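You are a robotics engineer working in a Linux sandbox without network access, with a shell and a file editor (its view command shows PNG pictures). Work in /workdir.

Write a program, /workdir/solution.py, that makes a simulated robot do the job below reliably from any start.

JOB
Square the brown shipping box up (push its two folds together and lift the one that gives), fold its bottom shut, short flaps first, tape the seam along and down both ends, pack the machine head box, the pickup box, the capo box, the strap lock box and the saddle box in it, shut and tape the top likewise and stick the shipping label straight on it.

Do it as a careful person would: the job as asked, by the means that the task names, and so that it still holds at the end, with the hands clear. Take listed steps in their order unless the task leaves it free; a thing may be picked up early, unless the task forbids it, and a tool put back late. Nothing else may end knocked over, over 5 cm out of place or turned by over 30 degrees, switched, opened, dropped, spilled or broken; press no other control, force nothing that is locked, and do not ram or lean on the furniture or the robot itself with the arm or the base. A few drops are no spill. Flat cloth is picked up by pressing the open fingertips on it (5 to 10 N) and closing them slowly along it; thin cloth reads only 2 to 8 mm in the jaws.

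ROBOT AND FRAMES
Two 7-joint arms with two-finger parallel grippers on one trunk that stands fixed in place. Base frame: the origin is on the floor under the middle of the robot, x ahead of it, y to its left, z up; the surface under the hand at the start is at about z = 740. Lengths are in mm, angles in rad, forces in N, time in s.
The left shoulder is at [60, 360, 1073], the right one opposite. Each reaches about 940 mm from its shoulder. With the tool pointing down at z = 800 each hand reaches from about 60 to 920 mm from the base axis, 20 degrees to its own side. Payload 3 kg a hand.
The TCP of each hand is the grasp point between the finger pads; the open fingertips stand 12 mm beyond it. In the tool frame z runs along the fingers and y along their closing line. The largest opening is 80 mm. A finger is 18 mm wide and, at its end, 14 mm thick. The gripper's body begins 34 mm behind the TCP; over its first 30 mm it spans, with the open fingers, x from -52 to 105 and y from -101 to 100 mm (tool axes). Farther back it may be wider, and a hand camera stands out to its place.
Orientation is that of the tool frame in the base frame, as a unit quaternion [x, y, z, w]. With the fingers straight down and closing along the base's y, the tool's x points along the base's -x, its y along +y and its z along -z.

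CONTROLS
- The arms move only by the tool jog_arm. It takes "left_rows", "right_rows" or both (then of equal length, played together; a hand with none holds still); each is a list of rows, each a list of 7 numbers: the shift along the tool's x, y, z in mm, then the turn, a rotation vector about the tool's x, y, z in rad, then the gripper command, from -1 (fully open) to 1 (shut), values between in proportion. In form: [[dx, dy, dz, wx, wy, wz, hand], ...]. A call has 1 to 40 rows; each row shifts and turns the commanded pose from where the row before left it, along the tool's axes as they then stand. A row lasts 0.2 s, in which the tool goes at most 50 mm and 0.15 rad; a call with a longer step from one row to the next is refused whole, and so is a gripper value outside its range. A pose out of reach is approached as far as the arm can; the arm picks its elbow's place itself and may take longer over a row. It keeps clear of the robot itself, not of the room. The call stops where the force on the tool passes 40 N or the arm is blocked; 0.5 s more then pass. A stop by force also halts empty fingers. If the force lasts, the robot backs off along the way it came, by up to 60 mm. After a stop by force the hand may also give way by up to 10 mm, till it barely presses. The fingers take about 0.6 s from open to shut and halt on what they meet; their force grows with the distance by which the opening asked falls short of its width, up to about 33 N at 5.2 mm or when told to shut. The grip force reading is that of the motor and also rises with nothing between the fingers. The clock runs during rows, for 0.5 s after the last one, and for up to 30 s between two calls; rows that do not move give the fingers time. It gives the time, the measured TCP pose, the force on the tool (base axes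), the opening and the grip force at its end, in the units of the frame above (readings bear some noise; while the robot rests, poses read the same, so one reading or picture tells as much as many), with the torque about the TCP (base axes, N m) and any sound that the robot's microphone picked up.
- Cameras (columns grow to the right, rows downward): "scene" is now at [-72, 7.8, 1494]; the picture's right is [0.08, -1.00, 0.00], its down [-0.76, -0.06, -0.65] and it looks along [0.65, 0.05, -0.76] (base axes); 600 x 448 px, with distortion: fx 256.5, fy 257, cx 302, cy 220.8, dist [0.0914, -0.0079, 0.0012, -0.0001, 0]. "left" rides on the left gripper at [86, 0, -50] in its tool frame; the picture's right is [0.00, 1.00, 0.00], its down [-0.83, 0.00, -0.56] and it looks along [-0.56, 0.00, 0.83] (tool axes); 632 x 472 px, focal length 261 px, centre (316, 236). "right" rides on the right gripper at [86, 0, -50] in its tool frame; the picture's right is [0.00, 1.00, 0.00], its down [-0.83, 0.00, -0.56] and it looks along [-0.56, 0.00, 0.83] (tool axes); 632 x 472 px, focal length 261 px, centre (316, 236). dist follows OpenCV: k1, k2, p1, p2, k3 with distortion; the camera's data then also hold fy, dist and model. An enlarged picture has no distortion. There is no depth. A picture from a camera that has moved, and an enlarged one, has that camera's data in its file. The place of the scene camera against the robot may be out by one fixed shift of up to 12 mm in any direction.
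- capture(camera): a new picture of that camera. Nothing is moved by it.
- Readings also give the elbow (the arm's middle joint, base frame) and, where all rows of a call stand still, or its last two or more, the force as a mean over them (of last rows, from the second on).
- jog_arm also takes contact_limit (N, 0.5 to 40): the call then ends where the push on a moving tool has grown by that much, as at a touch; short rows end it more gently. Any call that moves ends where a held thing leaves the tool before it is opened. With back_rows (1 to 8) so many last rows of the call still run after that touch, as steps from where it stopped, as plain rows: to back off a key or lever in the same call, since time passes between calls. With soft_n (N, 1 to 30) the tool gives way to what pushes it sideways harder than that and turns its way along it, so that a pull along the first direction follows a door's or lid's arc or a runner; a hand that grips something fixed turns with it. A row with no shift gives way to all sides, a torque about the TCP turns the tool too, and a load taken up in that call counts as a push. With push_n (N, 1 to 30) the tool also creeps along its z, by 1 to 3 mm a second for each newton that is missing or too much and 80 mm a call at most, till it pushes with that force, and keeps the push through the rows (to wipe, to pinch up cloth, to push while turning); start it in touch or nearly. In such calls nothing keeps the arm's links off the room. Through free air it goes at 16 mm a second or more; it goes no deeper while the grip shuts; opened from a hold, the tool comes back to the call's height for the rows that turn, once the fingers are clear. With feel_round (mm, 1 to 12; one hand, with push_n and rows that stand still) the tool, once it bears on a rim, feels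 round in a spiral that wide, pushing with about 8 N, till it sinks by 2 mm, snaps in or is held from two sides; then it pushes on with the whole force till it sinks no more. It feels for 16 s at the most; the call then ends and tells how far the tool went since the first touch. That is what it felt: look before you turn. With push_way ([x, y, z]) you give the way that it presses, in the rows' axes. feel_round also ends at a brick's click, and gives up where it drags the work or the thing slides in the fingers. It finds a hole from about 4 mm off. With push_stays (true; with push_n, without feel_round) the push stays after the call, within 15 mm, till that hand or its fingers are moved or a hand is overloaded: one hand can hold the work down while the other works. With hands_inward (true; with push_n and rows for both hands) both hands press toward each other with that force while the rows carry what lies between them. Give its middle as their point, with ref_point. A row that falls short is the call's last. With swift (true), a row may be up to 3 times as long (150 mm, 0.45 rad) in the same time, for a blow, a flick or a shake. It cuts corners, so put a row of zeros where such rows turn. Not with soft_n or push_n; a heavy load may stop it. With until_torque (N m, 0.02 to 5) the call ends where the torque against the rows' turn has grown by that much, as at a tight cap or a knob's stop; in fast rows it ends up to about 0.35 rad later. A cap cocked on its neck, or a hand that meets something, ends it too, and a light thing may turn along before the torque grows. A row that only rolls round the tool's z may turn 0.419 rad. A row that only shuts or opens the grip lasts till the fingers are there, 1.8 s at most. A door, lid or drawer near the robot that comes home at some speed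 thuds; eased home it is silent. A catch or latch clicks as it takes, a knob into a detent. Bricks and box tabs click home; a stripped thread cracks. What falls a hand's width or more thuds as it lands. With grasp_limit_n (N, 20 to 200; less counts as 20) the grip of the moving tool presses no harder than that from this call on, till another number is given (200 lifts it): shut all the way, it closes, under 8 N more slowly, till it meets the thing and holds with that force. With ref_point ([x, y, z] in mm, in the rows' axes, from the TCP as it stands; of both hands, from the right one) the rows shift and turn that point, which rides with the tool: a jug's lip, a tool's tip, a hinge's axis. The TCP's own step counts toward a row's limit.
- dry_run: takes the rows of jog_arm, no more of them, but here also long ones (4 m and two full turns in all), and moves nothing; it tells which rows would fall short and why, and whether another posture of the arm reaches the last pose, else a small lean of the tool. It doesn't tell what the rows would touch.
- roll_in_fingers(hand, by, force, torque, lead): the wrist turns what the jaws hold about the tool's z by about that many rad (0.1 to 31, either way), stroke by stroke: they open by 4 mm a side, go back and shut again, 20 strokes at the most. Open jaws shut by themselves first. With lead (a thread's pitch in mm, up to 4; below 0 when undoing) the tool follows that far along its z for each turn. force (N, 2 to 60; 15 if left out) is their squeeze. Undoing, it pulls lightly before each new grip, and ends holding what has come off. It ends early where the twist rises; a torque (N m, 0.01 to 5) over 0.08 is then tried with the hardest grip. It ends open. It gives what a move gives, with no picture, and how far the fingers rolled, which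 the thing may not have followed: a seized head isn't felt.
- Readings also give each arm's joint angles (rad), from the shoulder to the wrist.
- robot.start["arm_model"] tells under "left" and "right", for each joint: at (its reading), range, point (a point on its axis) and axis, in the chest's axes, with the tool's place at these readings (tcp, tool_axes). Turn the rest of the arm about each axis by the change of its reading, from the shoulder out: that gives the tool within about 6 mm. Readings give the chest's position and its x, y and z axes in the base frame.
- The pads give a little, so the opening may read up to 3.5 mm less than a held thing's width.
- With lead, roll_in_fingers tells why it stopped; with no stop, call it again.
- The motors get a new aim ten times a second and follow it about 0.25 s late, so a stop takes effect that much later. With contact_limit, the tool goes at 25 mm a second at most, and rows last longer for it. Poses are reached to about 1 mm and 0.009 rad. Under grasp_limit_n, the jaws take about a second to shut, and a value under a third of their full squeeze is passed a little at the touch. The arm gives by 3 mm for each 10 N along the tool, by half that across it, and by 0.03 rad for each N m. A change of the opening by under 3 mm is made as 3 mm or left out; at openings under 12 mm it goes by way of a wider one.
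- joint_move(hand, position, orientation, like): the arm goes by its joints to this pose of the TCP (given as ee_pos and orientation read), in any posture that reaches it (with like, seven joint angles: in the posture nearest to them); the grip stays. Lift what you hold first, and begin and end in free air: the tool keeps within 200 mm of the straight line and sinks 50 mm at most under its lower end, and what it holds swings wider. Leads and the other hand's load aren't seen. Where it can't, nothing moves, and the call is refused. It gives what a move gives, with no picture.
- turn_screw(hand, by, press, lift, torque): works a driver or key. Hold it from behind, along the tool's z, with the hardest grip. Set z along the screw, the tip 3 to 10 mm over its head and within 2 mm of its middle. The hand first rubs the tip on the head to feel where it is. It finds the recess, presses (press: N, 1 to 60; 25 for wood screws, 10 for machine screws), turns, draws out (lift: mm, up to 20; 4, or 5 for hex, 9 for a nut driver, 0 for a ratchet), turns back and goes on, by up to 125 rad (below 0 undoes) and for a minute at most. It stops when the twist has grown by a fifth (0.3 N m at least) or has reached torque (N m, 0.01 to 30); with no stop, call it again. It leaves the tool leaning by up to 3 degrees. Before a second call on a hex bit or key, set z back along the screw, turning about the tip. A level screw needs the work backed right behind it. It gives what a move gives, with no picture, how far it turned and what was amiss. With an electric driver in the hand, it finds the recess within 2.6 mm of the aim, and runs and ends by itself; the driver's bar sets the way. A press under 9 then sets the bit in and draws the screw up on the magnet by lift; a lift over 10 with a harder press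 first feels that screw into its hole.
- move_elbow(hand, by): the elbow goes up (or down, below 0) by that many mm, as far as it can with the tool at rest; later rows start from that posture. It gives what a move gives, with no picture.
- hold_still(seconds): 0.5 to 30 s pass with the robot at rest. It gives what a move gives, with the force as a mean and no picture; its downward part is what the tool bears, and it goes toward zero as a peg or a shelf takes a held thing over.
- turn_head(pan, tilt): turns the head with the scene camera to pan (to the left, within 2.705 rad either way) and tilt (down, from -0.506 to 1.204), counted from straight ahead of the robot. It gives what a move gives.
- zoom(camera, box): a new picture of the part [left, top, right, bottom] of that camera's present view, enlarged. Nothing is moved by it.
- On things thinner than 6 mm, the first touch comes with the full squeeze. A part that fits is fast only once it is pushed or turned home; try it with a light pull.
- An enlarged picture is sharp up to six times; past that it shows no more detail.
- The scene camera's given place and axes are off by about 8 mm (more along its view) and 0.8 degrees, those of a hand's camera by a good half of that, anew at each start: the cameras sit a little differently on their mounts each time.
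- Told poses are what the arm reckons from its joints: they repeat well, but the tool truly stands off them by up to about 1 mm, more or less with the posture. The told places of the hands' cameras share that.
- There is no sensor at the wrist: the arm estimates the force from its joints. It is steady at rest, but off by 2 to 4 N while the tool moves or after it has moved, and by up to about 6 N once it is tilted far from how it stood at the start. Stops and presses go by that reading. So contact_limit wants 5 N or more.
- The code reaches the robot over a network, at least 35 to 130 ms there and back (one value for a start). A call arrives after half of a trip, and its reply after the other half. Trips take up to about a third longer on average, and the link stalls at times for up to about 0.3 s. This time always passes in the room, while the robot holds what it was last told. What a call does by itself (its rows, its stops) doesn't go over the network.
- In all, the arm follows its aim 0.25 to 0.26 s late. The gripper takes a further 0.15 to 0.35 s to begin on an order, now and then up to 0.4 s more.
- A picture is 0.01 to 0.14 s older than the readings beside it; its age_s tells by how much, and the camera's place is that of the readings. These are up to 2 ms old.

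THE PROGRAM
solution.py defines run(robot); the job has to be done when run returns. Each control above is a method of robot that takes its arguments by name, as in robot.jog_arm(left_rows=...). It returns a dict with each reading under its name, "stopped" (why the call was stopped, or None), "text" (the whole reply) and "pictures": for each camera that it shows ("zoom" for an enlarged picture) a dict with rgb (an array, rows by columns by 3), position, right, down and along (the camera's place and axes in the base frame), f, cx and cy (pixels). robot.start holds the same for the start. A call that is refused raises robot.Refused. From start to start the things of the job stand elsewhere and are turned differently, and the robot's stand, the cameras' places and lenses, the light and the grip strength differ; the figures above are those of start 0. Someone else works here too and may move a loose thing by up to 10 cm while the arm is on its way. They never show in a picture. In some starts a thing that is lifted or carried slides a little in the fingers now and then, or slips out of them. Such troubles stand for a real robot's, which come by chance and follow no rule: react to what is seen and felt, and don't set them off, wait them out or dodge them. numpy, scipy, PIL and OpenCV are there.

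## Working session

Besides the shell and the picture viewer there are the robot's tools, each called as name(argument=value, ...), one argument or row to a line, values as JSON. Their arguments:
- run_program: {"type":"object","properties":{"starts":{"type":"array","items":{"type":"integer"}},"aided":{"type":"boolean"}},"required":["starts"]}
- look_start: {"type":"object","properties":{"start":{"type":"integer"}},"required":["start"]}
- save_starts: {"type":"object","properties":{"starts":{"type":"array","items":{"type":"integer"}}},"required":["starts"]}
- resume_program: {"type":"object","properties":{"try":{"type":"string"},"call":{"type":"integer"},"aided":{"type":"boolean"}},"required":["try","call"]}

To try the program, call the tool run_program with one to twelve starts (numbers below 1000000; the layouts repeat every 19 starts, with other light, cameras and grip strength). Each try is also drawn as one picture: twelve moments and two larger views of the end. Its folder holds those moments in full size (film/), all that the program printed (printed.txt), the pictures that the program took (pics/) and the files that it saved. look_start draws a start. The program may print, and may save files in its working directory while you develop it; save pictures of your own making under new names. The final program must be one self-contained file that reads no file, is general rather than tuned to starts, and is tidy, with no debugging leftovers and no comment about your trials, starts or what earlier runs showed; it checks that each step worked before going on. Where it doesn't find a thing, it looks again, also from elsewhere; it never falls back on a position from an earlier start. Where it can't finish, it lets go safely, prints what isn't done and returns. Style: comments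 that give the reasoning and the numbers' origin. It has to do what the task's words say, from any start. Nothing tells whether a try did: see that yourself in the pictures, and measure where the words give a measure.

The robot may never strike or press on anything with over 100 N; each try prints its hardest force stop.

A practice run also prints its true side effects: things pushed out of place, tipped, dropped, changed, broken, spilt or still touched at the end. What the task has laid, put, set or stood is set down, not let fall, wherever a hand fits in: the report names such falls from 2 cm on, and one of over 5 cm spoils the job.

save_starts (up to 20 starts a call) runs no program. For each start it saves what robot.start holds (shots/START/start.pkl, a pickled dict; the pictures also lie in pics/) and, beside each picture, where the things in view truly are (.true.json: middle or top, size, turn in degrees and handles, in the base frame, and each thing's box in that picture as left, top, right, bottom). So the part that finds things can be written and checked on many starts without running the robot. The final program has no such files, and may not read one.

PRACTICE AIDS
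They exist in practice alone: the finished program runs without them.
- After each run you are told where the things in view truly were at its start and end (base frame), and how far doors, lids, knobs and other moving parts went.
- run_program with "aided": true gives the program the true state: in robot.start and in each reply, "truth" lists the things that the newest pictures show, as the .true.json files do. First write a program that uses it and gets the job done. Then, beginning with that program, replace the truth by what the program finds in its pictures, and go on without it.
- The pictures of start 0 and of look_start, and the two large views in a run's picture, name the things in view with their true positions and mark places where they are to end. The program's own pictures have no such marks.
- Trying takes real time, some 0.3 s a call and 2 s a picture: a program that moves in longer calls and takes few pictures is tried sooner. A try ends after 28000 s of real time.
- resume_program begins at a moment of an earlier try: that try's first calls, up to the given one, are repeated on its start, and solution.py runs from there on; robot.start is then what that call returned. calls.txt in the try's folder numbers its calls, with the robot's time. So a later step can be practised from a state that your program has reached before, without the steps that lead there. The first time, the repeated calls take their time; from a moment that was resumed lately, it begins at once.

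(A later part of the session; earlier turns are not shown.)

```bash
cd /workdir; cat src/g_job.py
```

```text
# ---------------------------------------------------------------- the job

# Both arms reach the carton's ends and the gun's whole run only near this place, and with the seam
# about at the heading that best_heading gives. The clamp that turns it over needs a flatter one.
BEST_PLACE = np.array([515.0, 45.0, TABLE])
FLIP_HEADINGS = (-34, -38, -30, -26, -22)
SQUARING_OFFSETS, SQUARING_JAWS = (0, -25, 25), {"left": 40, "right": 10}
AMPLE = 0.15          # a reserve of the arms that leaves room for the carton to be a few mm off
WORK_RADIUS = 250.0   # how far from the carton's middle the hands come down as low as a small box
OPENED = 15.0         # the angle between the walls at which a finger fits under the upper flap
HOLDS = ((0, 40), (-40, 40), (40, 40), (0, 30), (0, 55))   # where, and at what lean, the carton is held aside


def best_heading(point):
    return -46 - 0.11 * (point[0] - BEST_PLACE[0])


def folding(rim, side):
    return folding_short(rim, side) + folding_long(rim, side)


def pickings(name, hands):
    """The ways to take a small box up, the plainest first."""
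    return {(hand, side, pitch, yaw): picking(hand, goods_grip(name, side, pitch), yaw)
            for yaw in (0, 20, -20, 33, -33) for pitch in (0, 15, -15, 30, -30, 45, -45)
            for hand in hands for side in (1, -1)}


def goods_after(name):
    """For Room.supposing: without the small boxes whose turn is yet to come."""
    return dict.fromkeys(list(GOODS)[list(GOODS).index(name) + 1:])


def taping_held(rim, grip, hold):
    """The gun's run together with the left hand's two holds."""
    (before, *run), (over, down) = taping(rim, grip), holding(rim)
    return [{**over, **before}, down, *run[:5], over, *holding_aside(rim, *hold), *run[5:]]


# A thing in a hand: the tool's pose in the thing's frame, and where the thing lay. A small box's
# grip is also told by its side and pitch.
Held = namedtuple("Held", "name hand grip home side pitch", defaults=(1, 0))


class Job:
    """The steps of the job. Each looks again just before it touches, and checks what it has done."""

    def __init__(self, robot):
        self.rig = Rig(robot)
        self.sight = Sight(self.rig)
        self.room, self.things = self.rig.room, self.rig.room.things
        self.shear = FLAT
        self.work = {}     # where the carton is yet to be shut, for each height of its rim
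        self.spare = 0.0   # what the arms have to spare there
        self.held = None   # the thing in a hand

    def where(self, name):
        return self.things[name][0]

    def expect(self, name, pose=None, solids=None):
        """Notes what a step should have made of a thing; the next look starts from that."""
        self.things[name] = (pose or self.where(name), solids or self.things[name][1])

    def carry(self, hand, grip=None, balls=()):
        """Tells the planner what a hand holds: balls in the frame in which the tool's pose is grip."""
        self.rig.planner.arms[hand].load = [(*local(grip, ball[:3]), ball[3]) for ball in balls]

    def hold(self, name, hand, grip, balls, *how):
        self.held = Held(name, hand, grip, self.things.pop(name)[0], *how)
        self.carry(hand, grip, balls)

    def release(self, pose=None):
        """Notes that the hand no longer holds its thing, and where that lies unless it is packed."""
        self.carry(self.held.hand)
        if pose:
            self.things[self.held.name] = (pose, THINGS[self.held.name][0])
        self.held = None

    def approach(self, name, plan, keys, jaws):
        """Brings the hands before a thing for the best of the plans plan(*key), and looks at it from there.

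        If the thing has been moved meanwhile, this starts over. Returns the key and the phases.
        """
        for _ in range(4):
            before = self.where(name)
            key = self.rig.ready({key: within(before, plan(*key)) for key in keys}, jaws, [name])
            if not self.sight.look(name):
                self.sight.seek(name)
            elif np.all(np.less(apart(before, self.where(name)), (15, 6))):
                phases = within(self.where(name), plan(*key))
                if not self.rig.unfit(phases):
                    return key, phases
        raise Failed(f"the {name} does not stay in its place")

    # ---- room to work in

    def reserve(self, name, plans, jaws):
        """What the arms would have to spare in the best of some plans on a thing."""
        plans = {k: within(self.where(name), plan) for k, plan in enumerate(plans)}
        return self.rig.select(plans, jaws, [name], ample=AMPLE)[0]

    def reserve_at(self, pose, rim, to_beat=-1):
        """The least that the arms would have to spare in shutting the carton there, and in turning it over."""
        def reserves():
            self.expect(CARTON, solids=standing_carton(rim, upper=AJAR))
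            yield self.reserve(TAPE_GUN, [fetching_gun(GUN_GRIP)], {"right": 50})
            if rim == BOTTOM_RIM:
                yield self.reserve(CARTON, [flipping(goal - heading(pose[1][:, 0])) for goal in FLIP_HEADINGS],
                                   {"left": 80, "right": 80})
            self.expect(CARTON, solids=standing_carton(rim))
            yield self.reserve(CARTON, [folding(rim, side) for side in (-1, 1)], {"left": 50, "right": 0})
            self.expect(CARTON, solids=standing_carton(rim, upper=SHUT))
            del self.things[TAPE_GUN]
            self.carry("right", GUN_GRIP, GUN_BALLS)
            yield self.reserve(CARTON, [taping_held(rim, SAGGED_GRIP, hold) for hold in HOLDS],
                               {"left": 80, "right": HANDLE_WIDTH})

        least = 9
        with self.room.supposing({CARTON: (pose, standing_carton(rim))}):
            for reserve in reserves():
                least = min(least, reserve)
                if least <= to_beat:
                    break
        self.carry("right")
        return least

    def work_place(self, rim):
        """A free place for the carton at which the arms can shut it, and what they have to spare there."""
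        ranked = []
        for point in grid(BEST_PLACE, 120, 24):
            for turn in (0, -4, 4):
                pose = spot(point, best_heading(point) + turn)
                space = self.room.space(pose, (END, SIDE), [CARTON])
                # The corners sweep 25 when it is turned, and a hand wants 80. One corner may jut over the bench's edge.
                if space > 25 and self.room.inside(point) > 120:
                    ranked.append((np.linalg.norm(point - BEST_PLACE) + 4 * abs(turn) + max(0, 80 - space) / 2, pose))
        best = (None, -1)
        for tried, (_, pose) in enumerate(sorted(ranked, key=lambda r: r[0])[:24]):
            best = max(best, (pose, self.reserve_at(pose, rim, best[1] + 0.05)), key=lambda b: b[1] - 0.06 * (b is not best))
            if best[1] > AMPLE - 0.03 * tried:   # the longer the search, the less will do
                break
        return best

    def squaring_reserve(self):
        return 9 if self.shear > OPENED else self.reserve(CARTON, [squaring(offset) for offset in SQUARING_OFFSETS], SQUARING_JAWS)

    def gun_places(self):
        """Where the gun lies, then free places close by, those farthest from the work first.

        Within 38 mm and 18 degrees it still counts as being in its place.
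        """
        home, middle, places = self.where(TAPE_GUN), spot((-141.5, 50.5, 0)), []
        for way in range(0, 360, 45):
            for turn in (0, -18, 18):
                pose = compose(home, compose(middle, compose(spot(38 * rot(Z, way) @ X, turn), inverse(middle))))
                gaps = [self.room.gaps(place(pose, s.pose[0] + s.edges(20)[0]), 0, [BENCH, TAPE_GUN]).min() for s in GUN]
                if min(gaps) > 8 and self.room.inside(place(pose, GUN[2].pose[0])) > 0:
                    places.append((np.linalg.norm(place(pose, GUN[0].pose[0]) - BEST_PLACE) - abs(turn), pose))
        return [home] + [pose for _, pose in sorted(places, key=lambda p: -p[0])]

    def make_room(self):
        """Chooses where the carton is to be shut, and clears the gun and the small boxes out of the way.

        What lies behind that place can only be reached as long as the carton is flat.
        """
        options = []
        for pose in self.gun_places():
            with self.room.supposing({TAPE_GUN: (pose, GUN), **dict.fromkeys(GOODS)}):
                least = min(self.squaring_reserve(), self.reserve(TAPE_GUN, [fetching_gun(GUN_GRIP)], {"right": 50}))
                if least > 0 or least > -1 and not options:
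                    work, reserves = zip(*(self.work_place(rim) for rim in (BOTTOM_RIM, TOP_RIM)))
                    options.append((min(least, *reserves), pose, work))
                    if max(option[0] for option in options) > 0.1 - 0.1 * len(options) or len(options) == 6:
                        break
        self.spare, gun, work = max(options, key=lambda option: option[0], default=(-1, None, None))
        if self.spare <= -1:
            raise Failed("there is no free place at which the arms can shut the carton")
        self.work = dict(zip((BOTTOM_RIM, TOP_RIM), work))
        if gun is not self.where(TAPE_GUN):
            self.drag_gun(gun)
        self.clear_goods()

    def clear_goods(self):
        for name in GOODS:
            if name in self.things and self.in_the_way(name):
                self.pick(name, ["left"] if self.picking_reserve(name, ["left"]) > 0 else HANDS)
                self.set_down()

    def picking_reserve(self, name, hands=HANDS):
        return self.reserve(name, pickings(name, hands).values(), dict.fromkeys(HANDS, goods_jaws(name)))

    def in_the_way(self, name):
        """Whether a small box would hinder the work on the carton, or be harder to take from beside that."""
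        gap = min(self.things[name][1][0].gaps(local(self.where(name), work[0] + 10 * Z)) for work in self.work.values())
        packed = dict.fromkeys(list(GOODS)[:list(GOODS).index(name)])
        with self.room.supposing({CARTON: (self.work[TOP_RIM], standing_carton(TOP_RIM)), **packed}):
            later = self.picking_reserve(name)
        if gap < np.hypot(END, SIDE) + 30 or later < AMPLE and later < self.picking_reserve(name) - 0.2:
            return True
        with self.room.supposing(goods_after(name)):
            enough = min(self.spare - 0.1, AMPLE)
            return self.squaring_reserve() < enough or (gap < WORK_RADIUS and BOTTOM_RIM in self.work
                                                        and self.reserve_at(self.work[BOTTOM_RIM], BOTTOM_RIM) < enough)

    # ---- the carton

    def open_carton(self):
        rig = self.rig
        _, (over, near, down, push, away) = self.approach(
            CARTON, squaring, [(offset,) for offset in SQUARING_OFFSETS], SQUARING_JAWS)
        rig.move(chain([over, near]))
        rig.move(down, contact_limit=12)
        rig.move(push)
        rig.move(away)
        self.shear, = self.sight.find(CARTON, lying_carton, [(30,), (45,), (15,), (FLAT,)])
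        if self.shear <= OPENED:
            raise Failed(f"the carton's walls only opened by {self.shear:.0f} degrees")

    def stand_bottom_up(self):
        rig = self.rig
        keys = [(nearer, pitch, yaw, side) for nearer in (0, 70) for pitch in (20, 30)
                for yaw, side in ((0, 1), (0, -1), (20, 1), (-20, -1))]
        (nearer, *_), (before, grasp, turned, stood, away) = self.approach(
            CARTON, lambda *key: standing_up(self.shear, *key), keys, {"right": 60})
        rig.move(chain([before, grasp]), step=25)
        if not rig.take({"right": BOARD}):
            raise Failed("the flap is not in the fingers")
        rig.move(turned, step=20, turn=0.08)
        rig.move(stood, step=5)
        rig.grip({"right": 30})
        rig.move(away)
        self.expect(CARTON, compose(self.where(CARTON), spot((HALF_LONG + HALF_SHORT * cos(self.shear), -nearer, 0))))
        self.see_shear(BOTTOM_RIM, self.shear)

    def see_shear(self, rim, guess):
        self.expect(CARTON, solids=standing_carton(rim, guess))
        self.shear, = self.sight.find(CARTON, lambda shear: standing_carton(rim, shear), [(guess,), (guess - 15,), (guess + 15,)])

    def set_square(self, rim, beyond):
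        rig, work = self.rig, self.work[rim]
        _, (over, down, racked, stood, away) = self.approach(
            CARTON, lambda *sides: overbending(rim, self.shear, beyond, compose(inverse(self.where(CARTON)), work), sides),
            [(1, 1), (1, -1), (-1, 1), (-1, -1)], {"left": 50, "right": 50})
        rig.move(chain([over, down]), step=25)
        if not rig.take({"left": BOARD, "right": BOARD}):
            raise Failed("the short flaps are not in the fingers")
        rig.move(racked, step=20, turn=0.1)
        rig.move(stood)
        rig.grip({"left": 40, "right": 40})
        rig.move(away)
        self.expect(CARTON, work)
        self.see_shear(rim, 90)
        if abs(self.shear - 90) > 5:
            raise Failed(f"the carton's walls rest at {self.shear:.0f} degrees")

    def fold_flaps(self, rim):
        """Folds the upper end's flaps, the short ones first."""
        rig = self.rig
        _, (over, down, bend, push, hook, across, inward, roll, lift, *rest) = self.approach(
            CARTON, lambda side: folding(rim, side), [(-1,), (1,)], {"left": 50, "right": 0})
        rig.move(chain([over, down]), step=25)
        if not rig.take({"left": BOARD}):
            raise Failed("the short flap is not in the fingers")
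        rig.move(bend, step=8, turn=0.06)
        rig.move(push, step=8)
        rig.grip({"left": 80})
        rig.move(hook, step=10)
        rig.move(across, step=25, jaws={"right": 40})
        rig.move(inward, step=15)
        if not rig.take({"right": BOARD}):
            raise Failed("the long flap is not in the fingers")
        rig.move(roll, step=10, turn=0.06)
        rig.move(lift, step=25)
        self.expect(CARTON, solids=standing_carton(rim, upper=(85, 85, 0, 0)))
        rig.ready({0: rest}, {}, [CARTON], stay=["right"])
        _, down, hook, leave, flat, away = rest
        rig.move(down, step=20)
        rig.move(hook, step=8)
        rig.grip({"right": 12})
        rig.move(leave, step=15)
        rig.move(flat, step=10, last=GENTLY)
        rig.move(away, step=20)
        if self.see_long_flaps(rim, AJAR) < 20:
            raise Failed("a long flap has not stayed bent")

    def see_long_flaps(self, rim, expected):
        """The lesser angle of the upper long flaps."""
        self.expect(CARTON, solids=standing_carton(rim, upper=expected))
        guesses = [expected[2:], *((angle, angle) for angle in (60, 25, 0))]
        return min(self.sight.find(CARTON, lambda *angles: standing_carton(rim, upper=(*expected[:2], *angles)), guesses))

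    def turn_over(self):
        rig = self.rig
        now = heading(self.where(CARTON)[1][:, 0])
        (yaw,), (over, near, align, level, clamp, turned, down, away) = self.approach(
            CARTON, flipping, [(goal - now,) for goal in FLIP_HEADINGS], {"left": 80, "right": 80})
        rig.move(chain([over, near]), step=20)
        rig.move(align, step=4)
        rig.move(level, step=10)
        rig.move(clamp, step=4)
        rig.move(turned, step=20, turn=0.1)
        rig.move(down, step=5)
        rig.move(away, step=10)
        self.expect(CARTON, compose(self.where(CARTON), spot((0, 0, 0), yaw)), standing_carton(TOP_RIM))
        self.shear = 90.0
        self.sight.find(CARTON)
        del self.work[BOTTOM_RIM]

    # ---- the tape

    def drag_gun(self, goal):
        rig = self.rig
        keys = [(along, pitch, side) for along in (-190, -235, -275) for pitch in (0, -20, 20) for side in (1, -1)]
        _, (over, near, down, drag, lift) = self.approach(
            TAPE_GUN, lambda *key: dragging_gun(compose(inverse(self.where(TAPE_GUN)), goal), *key), keys, {"right": 50})
        rig.move(chain([over, near]))
        rig.move(down, contact_limit=12)
        if not rig.take({"right": HANDLE_WIDTH}):
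            raise Failed("the tape gun is not in the fingers")
        rig.move(drag, step=6, turn=0.04)
        rig.grip({"right": 50})
        rig.move(lift)
        self.expect(TAPE_GUN, goal)
        self.sight.find(TAPE_GUN)

    def take_gun(self):
        rig = self.rig
        _, (over, near, down, lift) = self.approach(TAPE_GUN, lambda: fetching_gun(GUN_GRIP), [()], {"right": 50})
        rig.move(chain([over, near]))
        rig.move(down, contact_limit=12)
        if not rig.take({"right": HANDLE_WIDTH}):
            raise Failed("the tape gun is not in the fingers")
        self.hold(TAPE_GUN, "right", SAGGED_GRIP, GUN_BALLS)
        rig.move(lift, step=20)

    def put_gun_back(self):
        rig = self.rig
        _, near, down, away = phases = within(self.held.home, fetching_gun(GUN_GRIP))
        rig.ready({0: phases}, {}, self.things)   # the gun fits between them, as it came from there
        rig.move(near, step=25)
        rig.move(down, step=8)
        rig.grip({"right": 50})
        self.release(self.held.home)
        rig.move(away, step=25)

    def tape_seam(self, rim):
        rig = self.rig
        self.take_gun()
        for _ in range(3):
            hold, (over, down, *_) = self.approach(
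                CARTON, lambda *hold: taping_held(rim, self.held.grip, hold), HOLDS, {"left": 80})
            carton, grip = self.where(CARTON), self.sight.held(TAPE_GUN, "right", GUN, self.held.grip)
            self.held = self.held._replace(grip=grip)
            if not rig.unfit(within(carton, taping_held(rim, grip, hold))):
                break
        else:
            raise Failed("the tape gun does not stay put in the fingers")

        def go(phase, step):
            """Tells whether tape came off the roll, as it does when its end sticks."""
            rig.heard = ""
            rig.move(within(carton, taping(rim, grip))[phase], step=step, turn=0.08)
            return "rip" in rig.heard

        def push_till(sound, way):
            for _ in range(5):
                if sound not in rig.heard:
                    rig.move({"right": [shifted(rig.aim["right"], 3 * carton[1] @ way)] * 2})
            return sound in rig.heard

        rig.move(chain([over, down]), step=12, last=GENTLY)
        self.expect(CARTON, solids=standing_carton(rim, upper=SHUT))
        go(1, 6)
        if not push_till("rip", -X):
            raise Failed("the tape's end does not stick")
        go(2, 5)
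        carton = shifted(carton, (4 + TOP_GIVE - rig.press("right", -Z, 10, 20)) * Z)   # the top as it is felt
        go(3, 6)
        rig.move({"left": over["left"]}, step=25)
        plans = {key: within(carton, taping_held(rim, grip, key))[6:] for key in (hold, *HOLDS)}
        rig.set_elbow("right", plans[hold])
        over, down, *_ = plans[rig.ready(plans, {}, [CARTON], stay=["right"])]
        rig.move(down, step=15, last=GENTLY)
        laid = {"seam": go(4, 10), "far end": go(5, 5) | go(6, 5)}
        go(7, 4)
        push_till("snap", X)   # the blade has to bear on the wall
        go(8, 8)
        rig.move(over)
        self.put_gun_back()
        if not all(laid.values()):
            raise Failed(f"no tape came off along the {min(laid, key=laid.get)}")
        if self.see_long_flaps(rim, SHUT) < 80:
            raise Failed("the tape does not hold the flaps down")

    # ---- the goods

    def pick(self, name, hands=HANDS):
        """Takes a small box up. Tells whether the hand holds it upright and in line, as it does if it can."""
        rig, (length, width, height, _), plans = self.rig, GOODS[name], pickings(name, hands)
        (hand, side, pitch, yaw), (over, near, down, lift) = self.approach(
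            name, lambda *key: plans[key], plans, dict.fromkeys(HANDS, goods_jaws(name)))
        rig.move(chain([over, near]))
        rig.move(down, contact_limit=8)
        in_line = rig.take({hand: width}, 20)
        if not width - 5 < rig.opening(hand) < width + 24:   # so much more it reads when askew
            raise Failed(f"the {name} is not in the fingers")
        balls = [(x, 0, height / 2, 32) for x in (25 - length / 2, 0, length / 2 - 25)]
        self.hold(name, hand, goods_grip(name, side, pitch), balls, side, pitch)
        rig.move(lift, step=25)
        return in_line and pitch == yaw == 0

    def free_place(self):
        """A place for the held box off the work, where the hand can take it upright; failing that, its old one."""
        name, hand, grip, home, side, _ = self.held
        (length, width, _, _), ranked = GOODS[name], []
        handy = np.array([520, 380 if hand == "left" else -330, TABLE])
        for point in grid(handy, 320):
            if self.room.inside(point) > length / 2 + 25 and all(
                    np.linalg.norm(point - work[0]) > WORK_RADIUS + length / 2 for work in self.work.values()):
                for yaw in range(0, 360, 45):
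                    # The open fingers need room at its long sides.
                    space = self.room.space(spot(point, yaw), (length / 2, width / 2 + 15))
                    ranked += [(np.linalg.norm(point - handy) / 8 - min(50, space), spot(point, yaw))] * int(space > 16)
        places = [pose for _, pose in sorted(ranked, key=lambda r: r[0])]
        plan, arm = picking(hand, grip) + picking(hand, goods_grip(name, side))[:3], self.rig.planner.arms[hand]
        for _ in range(12):
            with self.room.supposing({"work": (self.work[TOP_RIM], standing_carton(TOP_RIM))}):
                _, key, _ = self.rig.select({k: within(pose, plan) for k, pose in enumerate(places[:200])},
                                            {hand: goods_jaws(name)})
            if key is None:
                break
            pose, load, arm.load = places.pop(key), arm.load, []
            with self.room.supposing({name: (pose, goods_solids(name)), **goods_after(name)}):
                reserve, arm.load = self.squaring_reserve(), load
            if reserve > min(self.spare, 0) - 0.2:
                return pose
        return home

    def set_down(self):
        rig, (name, hand, grip, *_), pose = self.rig, self.held, self.free_place()
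        _, near, down, lift = phases = within(pose, picking(hand, grip))
        rig.ready({0: phases}, {})
        rig.move(near, step=25)
        rig.move(down, step=4, contact_limit=6, may_stop=True)
        rig.grip({hand: GOODS[name][1] + 24})
        self.release(pose)
        rig.move(lift, step=25)

    def pack(self, name, end, floor):
        rig, width = self.rig, GOODS[name][1]
        if not self.pick(name):   # only an upright hand fits into the carton
            self.set_down()
            if not self.pick(name):
                raise Failed(f"the {name} cannot be taken squarely")
        hand = self.held.hand
        leans = [end * lean for lean in (11, 6, 16)] if end else (0, 8, -8)
        keys = [(side, lean) for lean in leans for side in (1, -1)]
        _, (over, near, down, *shove, away) = self.approach(
            CARTON, lambda *key: stowing(name, hand, end, floor, *key), keys, {})
        rig.move(chain([over, near]), step=15)
        rig.move(down, step=4, contact_limit=5, may_stop=True)
        if not rig.holds(hand, width):
            raise Failed(f"the {name} has left the fingers")
        rig.grip({hand: width + 10})
        self.release()
        if end:
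            rig.move(shove[0], step=15)
            rig.grip({hand: 0})
            rig.move(shove[1], step=6)
            rig.grip({hand: 80})
            rig.move(shove[2], step=6)
            rig.grip({hand: 50})
        rig.move(away, step=25)

    # ---- the label

    def peel_label(self):
        rig = self.rig
        _, (over, under, pinch, peel) = self.approach(SHIPPING_LABEL, peeling, [(1,), (-1,)], {"right": 40})
        rig.move(chain([over, under]), step=20)
        rig.move(pinch, step=4, jaws={"right": 20})
        rig.grip({"right": 12})
        rig.grip({"right": 0})
        rig.move(peel, step=5)
        self.things[FEEDER] = (self.where(SHIPPING_LABEL), LABEL[1:])
        self.hold(SHIPPING_LABEL, "right", ORIGIN, [(0, 0, 60, 55), (0, 0, 95, 50)])

    def lay_label(self):
        rig = self.rig
        if not self.held:
            self.peel_label()
        (side,), (over, near, laid) = self.approach(CARTON, laying, [(1,), (-1,)], {})
        rig.move(chain([over, near]), step=15)
        rig.move(laid, step=4, turn=0.05)
        self.carry("right")
        plans = {lean: within(self.where(CARTON), pinning(side, lean)) for lean in (50, 45, 55, 40)}
        _, pin, leave, away = plans[rig.ready(plans, {"left": 50}, [CARTON], stay=["right"])]
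        rig.move(pin, step=15, last=GENTLY)
        rig.grip({"right": 20})
        self.release()
        rig.move(leave, step=6)
        rig.move(away, step=20)

    def press_label(self):
        rig = self.rig
        _, (_, *dabs, away) = self.approach(CARTON, dabbing, [(1,), (-1,)], {"right": 40})
        for above, down in zip(dabs[::2], dabs[1::2]):
            rig.move(above)
            rig.move(down, step=GENTLY)
            rig.press("right", -Z, 8, 14)
            rig.move(above)
        rig.move(away)
        self.things[SHIPPING_LABEL] = (compose(self.where(CARTON), spot(LABEL_PLACE + 0.5 * Z)), LABEL[:1])
        rig.park()
        if not self.sight.look(SHIPPING_LABEL):
            raise Failed("the label is not to be seen on the carton")
        askew = apart(self.where(SHIPPING_LABEL), self.where(CARTON))[1]
        if askew > 5:
            print(f"The label sits askew by {askew:.0f} degrees.")

    # ---- the whole

    def steps(self):
        """The job as (what is done, method, arguments)."""
        # The two large boxes go to the carton's ends, on its short flaps; the others are piled up between them.
        packing, pile = [], BOARD
        for name, end in zip(GOODS, (-1, 1, 0, 0, 0)):
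            packing.append((f"pack the {name}", self.pack, name, end, 2 * BOARD if end else pile))
            pile += 0 if end else GOODS[name][2]
        return [("find the things", self.sight.survey),
                ("make room", self.make_room),
                ("open the flat carton", self.open_carton),
                ("stand it bottom up", self.stand_bottom_up),
                ("set it square", self.set_square, BOTTOM_RIM, 134),
                ("fold its bottom shut", self.fold_flaps, BOTTOM_RIM),
                ("tape its bottom", self.tape_seam, BOTTOM_RIM),
                ("turn it over", self.turn_over),
                ("set it back in its place", self.set_square, TOP_RIM, 90),
                *packing,
                ("fold its top shut", self.fold_flaps, TOP_RIM),
                ("tape its top", self.tape_seam, TOP_RIM),
                ("lay the label on it", self.lay_label),
                ("press the label down", self.press_label)]

    def review(self, failed):
        """Someone else works here too: if things have been moved, or a step has failed, the way is cleared again."""
        if self.work and (self.sight.look_round() or failed):
            (self.clear_goods if self.shear > OPENED else self.make_room)()

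    def let_go(self):
        """Gets the hands off the work after a step has gone wrong, and puts down what they hold."""
        rig = self.rig
        for hand in ("right", "left"):
            rig.back_off(hand, holding=bool(self.held) and hand == self.held.hand)
        if self.held and self.held.name != SHIPPING_LABEL:
            if rig.opening(self.held.hand) < 10:   # it has slipped out; it is sought when it is next wanted
                self.release(self.held.home)
            else:
                (self.put_gun_back if self.held.name == TAPE_GUN else self.set_down)()
        rig.park()

    def do(self, what, step, *arguments):
        """Tries a step up to three times; tells whether it is done."""
        troubles = (Failed, self.rig.robot.Refused)
        for tried in range(3):
            try:
                self.review(failed=tried > 0)
                step(*arguments)
                return True
            except troubles as trouble:
                print(f"Could not {what}: {trouble}.")
                with suppress(*troubles):
                    self.let_go()
        return False
```

```bash
cd /workdir; cat src/c_rig.py src/d_things.py src/h_run.py
```

```text
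# ---------------------------------------------------------------- driving the robot

ROW_STEP, ROW_TURN = 45.0, 0.14   # a little under the limits of a row
GENTLY = 3.5                      # the step at which a hand lands; at 12 the arm's swing alone strikes with 40 N
PARKED = {"left": np.array([0.1, -1.1, 0.0, 2.65, 0.0, 1.55, 0.1]),
          "right": np.array([-0.5, -1.1, 0.0, 2.65, 0.0, 1.55, -0.5])}


class Rig:
    """Moves the hands along poses in the base frame and keeps the latest readings."""

    def __init__(self, robot):
        self.robot, self.reply = robot, robot.start
        self.room = Room()
        self.planner = Planner(robot.start, self.room)
        # Rows count from the commanded pose, which under load is not the measured one.
        self.aim = {hand: self.pose(hand) for hand in HANDS}
        self.jaws = {hand: self.opening(hand) for hand in HANDS}
        self.heard = ""   # the sounds since a step last began to listen

    def pose(self, hand):
        return (np.array(self.reply[hand + "_ee_pos"], float),
                Rotation.from_quat(self.reply[hand + "_orientation"]).as_matrix())

    def force(self, hand):
        return np.array(self.reply[hand + "_contact_force"], float)

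    def opening(self, hand):
        return float(self.reply[hand + "_grip_width"])

    def joints(self):
        return {hand: np.array(self.reply[hand + "_joint angles"], float) for hand in HANDS}

    def play(self, rows, **options):
        """Plays rows {hand: rows}, 40 to a call; returns why it stopped, or None."""
        for i in range(0, len(next(iter(rows.values()))), 40):
            self.reply = self.robot.jog_arm(**{hand + "_rows": r[i:i + 40] for hand, r in rows.items()}, **options)
            self.heard += self.reply.get("heard", "")
            if self.reply["stopped"]:
                break
        return self.reply["stopped"]

    def move(self, paths, step=ROW_STEP, turn=ROW_TURN, last=None, jaws=None, may_stop=False, **options):
        """Takes the hands through waypoints {hand: poses}, opened to jaws {hand: mm}.

        step and turn are the most for one row, which lasts 0.2 s; last is the step on the last leg.
        """
        self.jaws.update(jaws or {})
        dense, _ = densify({hand: [self.aim[hand]] + p for hand, p in paths.items()}, step, turn, last)
        rows = {}
        for hand, poses in dense.items():
            self.planner.guard(hand, self.joints()[hand], poses)
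            grip = float(np.clip(1 - self.jaws[hand] / 40, -1, 1))
            rows[hand] = [[*map(float, a[1].T @ (b[0] - a[0])), *map(float, turn_between(a[1], b[1])), grip]
                          for a, b in zip([self.aim[hand]] + poses, poses)]
        stopped = self.play(rows, **options)
        for hand, poses in dense.items():
            off = np.linalg.norm(poses[-1][0] - self.pose(hand)[0])
            askew = np.linalg.norm(turn_between(poses[-1][1], self.pose(hand)[1]))
            if not stopped and (off > 20 or askew > 0.15):   # more than the arm gives under 40 N
                stopped = f"the {hand} hand fell short by {off:.0f} mm and {askew:.2f} rad"
        for hand, poses in dense.items():
            self.aim[hand] = self.pose(hand) if stopped else poses[-1]
            self.planner.arms[hand].opening = self.opening(hand)
        if stopped and not may_stop:
            raise Failed(stopped)
        return stopped

    def grip(self, jaws, **options):
        """Sets the openings {hand: mm} with the tools at rest, and waits for the fingers."""
        self.move({hand: [self.aim[hand]] * 3 for hand in jaws}, jaws=jaws, may_stop=True, **options)

    def take(self, widths, squeeze=200):
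        """Shuts the hands on things {hand: width}; tells whether each holds something that wide."""
        self.grip({hand: 0 for hand in widths}, grasp_limit_n=squeeze)
        return all(self.holds(hand, width) for hand, width in widths.items())

    def holds(self, hand, width):
        # The pads give by up to 3.5 mm; empty jaws read nothing.
        return max(width - 5, 0.6) < self.opening(hand) < width + 4

    def press(self, hand, way, force, most):
        """Edges a hand along a way until it pushes with that force; returns how far it went.

        The force is estimated from the joints and is only steady at rest, with an offset that depends
        on the last move. So it is read between steps, against its value after the first of them.
        """
        start, gone, idle = self.aim[hand], 1.5, None
        while gone <= most:
            self.move({hand: [shifted(start, gone * way)] * 2})
            idle = self.force(hand) if idle is None else idle
            missing = force - (idle - self.force(hand)) @ way
            if missing < 0.1 * force:
                return gone
            gone += float(np.clip(0.35 * missing, 1.5, 3.0))   # the arm gives by 0.3 mm or more for each N
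        raise Failed(f"the {hand} hand met nothing to press on")

    def back_off(self, hand, holding):
        """Gets a hand clear of whatever it is at: an empty one opens and draws back, then it rises."""
        for stroke in range(6):
            if self.planner.clearance(hand, self.joints()[hand][None])[0] > ARM_GAP:
                break
            first = stroke == 0 and not holding
            with suppress(Failed):
                if first:
                    self.grip({hand: min(80, self.opening(hand) + 20)})
                way = -self.aim[hand][1][:, 2] if first else Z
                self.move({hand: [shifted(self.aim[hand], 45 * way)]}, step=15, may_stop=True)

    def leg(self, hand, q, pose=None, splits=2):
        """One joint move to the posture q; a move that the robot refuses is tried in halves."""
        p, R = pose or self.planner.arms[hand].pose(q)
        try:
            self.reply = self.robot.joint_move(hand=hand, position=p.tolist(), like=q.tolist(),
                                               orientation=Rotation.from_matrix(R).as_quat().tolist())
        except self.robot.Refused:
            return (splits > 0 and self.leg(hand, (self.joints()[hand] + q) / 2, None, splits - 1)
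                    and self.leg(hand, q, pose, splits - 1))
        self.aim[hand] = self.pose(hand) if self.reply["stopped"] else (p, R)
        if self.reply["stopped"]:
            raise Failed(self.reply["stopped"])
        return True

    def swing(self, hand, goal, pose=None):
        """Goes by the joints, through free air, into the posture goal, which reaches pose; tells whether it could."""
        for attempt in range(5):
            way = self.planner.way(hand, self.joints(), goal, direct=attempt == 0)
            if way is None:
                break
            chain = [self.joints()[hand]]
            for q in way:   # short legs, so that the robot's own way is the one that was checked
                chain += list(np.linspace(chain[-1], q, 2 + int(np.abs(q - chain[-1])[:6].max() / 1.0))[1:])
            if all(self.leg(hand, q, pose if q is chain[-1] else None) for q in chain[1:]):
                return True
        return False

    def swing_each(self, goals):
        """Takes the arms to their goals {hand: (posture, pose)}, in that order unless one is in the other's way.

        Returns those that found no way.
        """
        waiting = list(goals)
        while hand := next((hand for hand in waiting if self.swing(hand, *goals[hand])), None):
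            waiting.remove(hand)
        return waiting

    def parking(self, hands):
        """The goals that fold idle arms back over their own bases, out of the other's way and the head camera's."""
        return {hand: (PARKED[hand], None) for hand in hands if np.abs(self.joints()[hand] - PARKED[hand]).max() > 0.25}

    def park(self, hands=HANDS):
        if self.swing_each(self.parking(hands)):
            raise Failed("there is no free way for the arms")

    def select(self, plans, jaws, touch=(), stay=(), ample=0.3):
        """Of the plans {key: phases}, the first that has room to spare, else the roomiest: (reserve, key, postures).

        jaws are the openings that the plans begin with. Hands in stay keep their posture; an arm that
        has no part in a plan is taken as parked.
        """
        best = (-9, None, None)
        for key, phases in plans.items():
            now = {hand: q if hand in stay or hand in chain(phases) else PARKED[hand]
                   for hand, q in self.joints().items()}
            for hand in HANDS:
                self.planner.arms[hand].opening = jaws.get(hand, self.opening(hand))
            start = {**{hand: poses[:1] for hand, poses in phases[0].items()},
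                     **{hand: [self.aim[hand]] for hand in stay if hand in chain(phases)}}
            spare, postures = self.planner.choose([start, dict(phases[0]), *phases[1:]], now, touch, stay)
            if spare > best[0]:
                best = (spare, key, postures)
            if spare > ample:
                break
        for hand in HANDS:
            self.planner.arms[hand].opening = self.opening(hand)
        return best

    def unfit(self, phases):
        """The arms that cannot play a plan from the postures they are in; the left one, till it begins afresh."""
        afresh = next((k for k, phase in enumerate(phases) if k and isinstance(phase, Afresh)), None)
        paths = {hand: [self.aim[hand]] + [pose for phase in part for pose in phase.get(hand, [])]
                 for hand, part in zip(HANDS, (phases[:afresh], phases))}
        return [hand for hand, poses in paths.items() if poses[1:] and self.planner.arms[hand].follow(
            self.joints()[hand][None], densify({hand: poses}, 30, 0.12)[0][hand])[1] < -0.8]

    def set_elbow(self, hand, phases):
        """Raises or lowers an elbow, with the tool at rest, if the arm then has more to spare in a plan."""
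        arm, now = self.planner.arms[hand], self.joints()[hand][None]
        poses = densify({hand: [self.aim[hand]] * 2 + chain(phases)[hand]}, 30, 0.12)[0][hand]
        tracks, reserve = arm.follow(now + np.outer([0, -0.2, 0.2, -0.4, 0.4], arm.elbow_way(now, poses[0])), poses)
        if reserve[0] < min(0.5, reserve.max() - 0.2):
            turns, shifts = arm.frames(tracks[[0, reserve.argmax()], 0])
            was, goal = (turns[:, 2] @ arm.points[3] + shifts[:, 2])[:, 2]
            self.reply = self.robot.move_elbow(hand=hand, by=float(goal - was))

    def ready(self, plans, jaws, touch=(), stay=()):
        """Brings the hands to the start of the best plan, in postures that serve for all of it; returns its key."""
        for arm in self.planner.arms.values():
            arm.shunned = np.zeros((0, 7))
        for attempt in range(5):
            _, key, postures = self.select(plans, jaws, touch, stay)
            if postures is None or attempt == 4:
                raise Failed("no posture of the arms serves for the move")
            first, now = plans[key][0], self.joints()
            hands = [hand for hand in HANDS if hand in first and hand not in stay]
            if (self.planner.mutual(postures["left"][None], now["right"][None])
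                    < self.planner.mutual(now["left"][None], postures["right"][None])):
                hands.reverse()   # the arm whose goal is not in the other's way goes first
            goals = {**self.parking(hand for hand in HANDS if hand not in (*stay, *chain(plans[key]))),
                     **{hand: (postures[hand], first[hand][0]) for hand in hands}}
            amiss = self.swing_each(goals) or [hand for hand in self.unfit(plans[key]) if hand not in stay]
            if not amiss:
                break
            for hand in amiss:
                self.planner.arms[hand].shunned = np.vstack([self.planner.arms[hand].shunned, postures[hand]])
        change = {hand: width for hand, width in jaws.items()
                  if hand in hands and abs(width - self.jaws[hand]) > 1}
        if change:
            self.grip(change)
        return key


# ---------------------------------------------------------------- the things and their measures

# The carton, measured in close pictures. Its creases lie on the inner faces. Its frame stands on the
# bench under its middle, x along the seam. The short flaps' creases are one board lower than the long ones'.
BOARD, FLAP, WALL = 3.6, 86.0, 101.0
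HALF_LONG, HALF_SHORT = 115.0, 86.0
BOTTOM_RIM = FLAP + WALL   # height of the long flaps' creases while it stands bottom up, on its top flaps
TOP_RIM = BOARD + WALL     # and once it stands on its shut bottom
# Fold angles of the two short and the two long flaps at one end: upright, taped down, and sprung back.
OPEN, SHUT, AJAR = (0, 0, 0, 0), (90, 90, 90, 90), (87, 87, 42, 42)
FLAT = 2.4                 # the angle between its walls as it lies at first
CARTON, TAPE_GUN, SHIPPING_LABEL, FEEDER, LEAFLET, BENCH = "carton", "tape gun", "label", "feeder", "leaflet", "bench"

# The blue mat on the bench, about its middle. A wall runs along its left edge and one along its back,
# a wooden rim along its front, and loose guitar parts lie to its right.
MAT_HALF = np.array([384.0, 495.0])
MAT = [Solid((0, 0, -0.1), (*MAT_HALF, 0.1), "mat"),
       Solid((-MAT_HALF[0] - 100, 0, -1), (100, 700, 0.5), "brown", vague=True),
       Solid((0, MAT_HALF[1] + 18, 150), (MAT_HALF[0], 10, 150), "white", vague=True),
       Solid((MAT_HALF[0] + 50, 0, 500), (50, 900, 500)), Solid((0, -MAT_HALF[1] - 245, 25), (MAT_HALF[0], 200, 25))]

# The small boxes in the order of the task: length, width, height and colour.
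GOODS = {"machine head box": (110, 50, 38, "green"), "pickup box": (96, 48, 36, "blue"),
         "capo box": (90, 40, 28, "red"), "strap lock box": (70, 42, 30, "yellow"),
         "saddle box": (80, 44, 25, "purple")}

# The tape gun lies on its side. Its frame: the middle of the roller, x from the handle to the nose, z up.
ROLLER, GUN_HALF = 12.0, 29.0
BLADE = np.array([-10.5, 25.5, 0.0])
GUN = [Solid((-105.5, 59.5, 0), (54, 54, 24), "orange brown", round=True),
       Solid((-105.5, 59.5, 0), (38, 38, 24.5), "red", round=True),
       Solid((-229.5, 33, 0), (64.3, 9.7, 14.5), "red"),
       Solid((0, 0, 0), (ROLLER, ROLLER, 25), "black", round=True, vague=True),
       Solid((-85, 30, -22), (85, 35, 7))]

# The label lies on its feeder. Its frame: its middle, x from the end that juts out to the other one.
# It bends at every quarter of its length; the first bend is at the feeder's edge.
LABEL_HALF, STRIP, FEEDER_HEIGHT = np.array([57.0, 46.0]), 28.5, 75.0
LABEL = [Solid((0, 0, 0), (*LABEL_HALF, 0.2), "white"),
         Solid((30, 0, -FEEDER_HEIGHT / 2 - 1), (53.5, 59, FEEDER_HEIGHT / 2 - 1), "black")]

# The leaflet is an A3 board that leans back on a prop. Its frame: the middle of its foot, y to the back.
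# It is white before a white wall: only its lowest part stands out, against the mat before it and beside it.
LEANING = rot(X, -27)
LEAFLET_BOARD = [Solid(LEANING @ [0, 2, 35], (210, 2, 35), "white", LEANING),
                 Solid(LEANING @ [0, 2, 183.5], (210, 2, 113.5), "white", LEANING, vague=True),
                 Solid(LEANING @ [0, 22, 190], (218, 28, 115), None, LEANING),
                 Solid((0, -14, 0), (210, 8, 0.1), "mat", vague=True),
                 *[Solid((x, 40, 0), (10, 40, 0.1), "mat", vague=True) for x in (-235, 235)]]


def goods_solids(name):
    length, width, height, colour = GOODS[name]
    return [Solid((0, 0, height / 2), (length / 2, width / 2, height / 2), colour + " white grey")]   # white in shadow is grey


def carton_solids(shear=90.0, upper=OPEN, lower=OPEN):
    """The carton's twelve boards about its middle, z along its walls; shear is the angle between those."""
    across = rot(Z, shear) @ X
    solids = []
    for along, half, to_wall, high, kind in ((across, HALF_SHORT, HALF_LONG * X, WALL / 2 - BOARD, 0),
                                             (X, HALF_LONG, HALF_SHORT * across, WALL / 2, 1)):
        for k, side in enumerate((-1, 1), 2 * kind):
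            out = np.cross(Z, along) * side * (1 if kind else -1)
            middle = side * to_wall
            solids.append(Solid(middle + BOARD / 2 * out, (half, BOARD / 2, high), "brown", frame(Z, along)))
            for end, angle in ((1, upper[k]), (-1, lower[k])):
                way = end * cos(angle) * Z - sin(angle) * out
                face = cos(angle) * out + end * sin(angle) * Z
                solids.append(Solid(middle + end * high * Z + FLAP / 2 * way + BOARD / 2 * face,
                                    (half - BOARD, BOARD / 2, FLAP / 2), "brown", frame(way, along)))
    return solids


def moved(solids, pose):
    return [Solid(place(pose, s.pose[0]), s.half, s.colour, pose[1] @ s.pose[1], s.round, s.vague) for s in solids]


def lying_carton(shear):
    """The carton on a long wall. The frame is under the left fold's middle, x towards the right fold."""
    middle = np.array([HALF_LONG + HALF_SHORT * cos(shear), 0, BOARD + HALF_SHORT * sin(shear)])
    solids = moved(carton_solids(shear), (middle, rot(X, 90)))
    for solid in solids[3:9]:   # the two lower walls, with their flaps, lie in the upper ones' black shadow
        solid.vague = shear < 12
    return solids


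def standing_carton(rim, shear=90.0, upper=OPEN):
    """The carton on one end: on its open top flaps, or on its shut bottom."""
    return moved(carton_solids(shear, upper, OPEN if rim == BOTTOM_RIM else SHUT), spot((rim - WALL / 2) * Z))


# What is sought on the bench, the large things first, and by how much each may be turned. The flat
# carton lies with its folds to the left and the right; a small box is the same when turned half round.
THINGS = {CARTON: (lying_carton(FLAT), 45), LEAFLET: (LEAFLET_BOARD, 22), TAPE_GUN: (GUN, 180),
          SHIPPING_LABEL: (LABEL, 180), **{name: (goods_solids(name), 90) for name in GOODS}}


def run(robot):
    job = Job(robot)
    steps = job.steps()
    while steps and job.do(*steps[0]):
        del steps[0]
    if steps:
        print("Not done:", ", ".join(what for what, *_ in steps) + ".")
```

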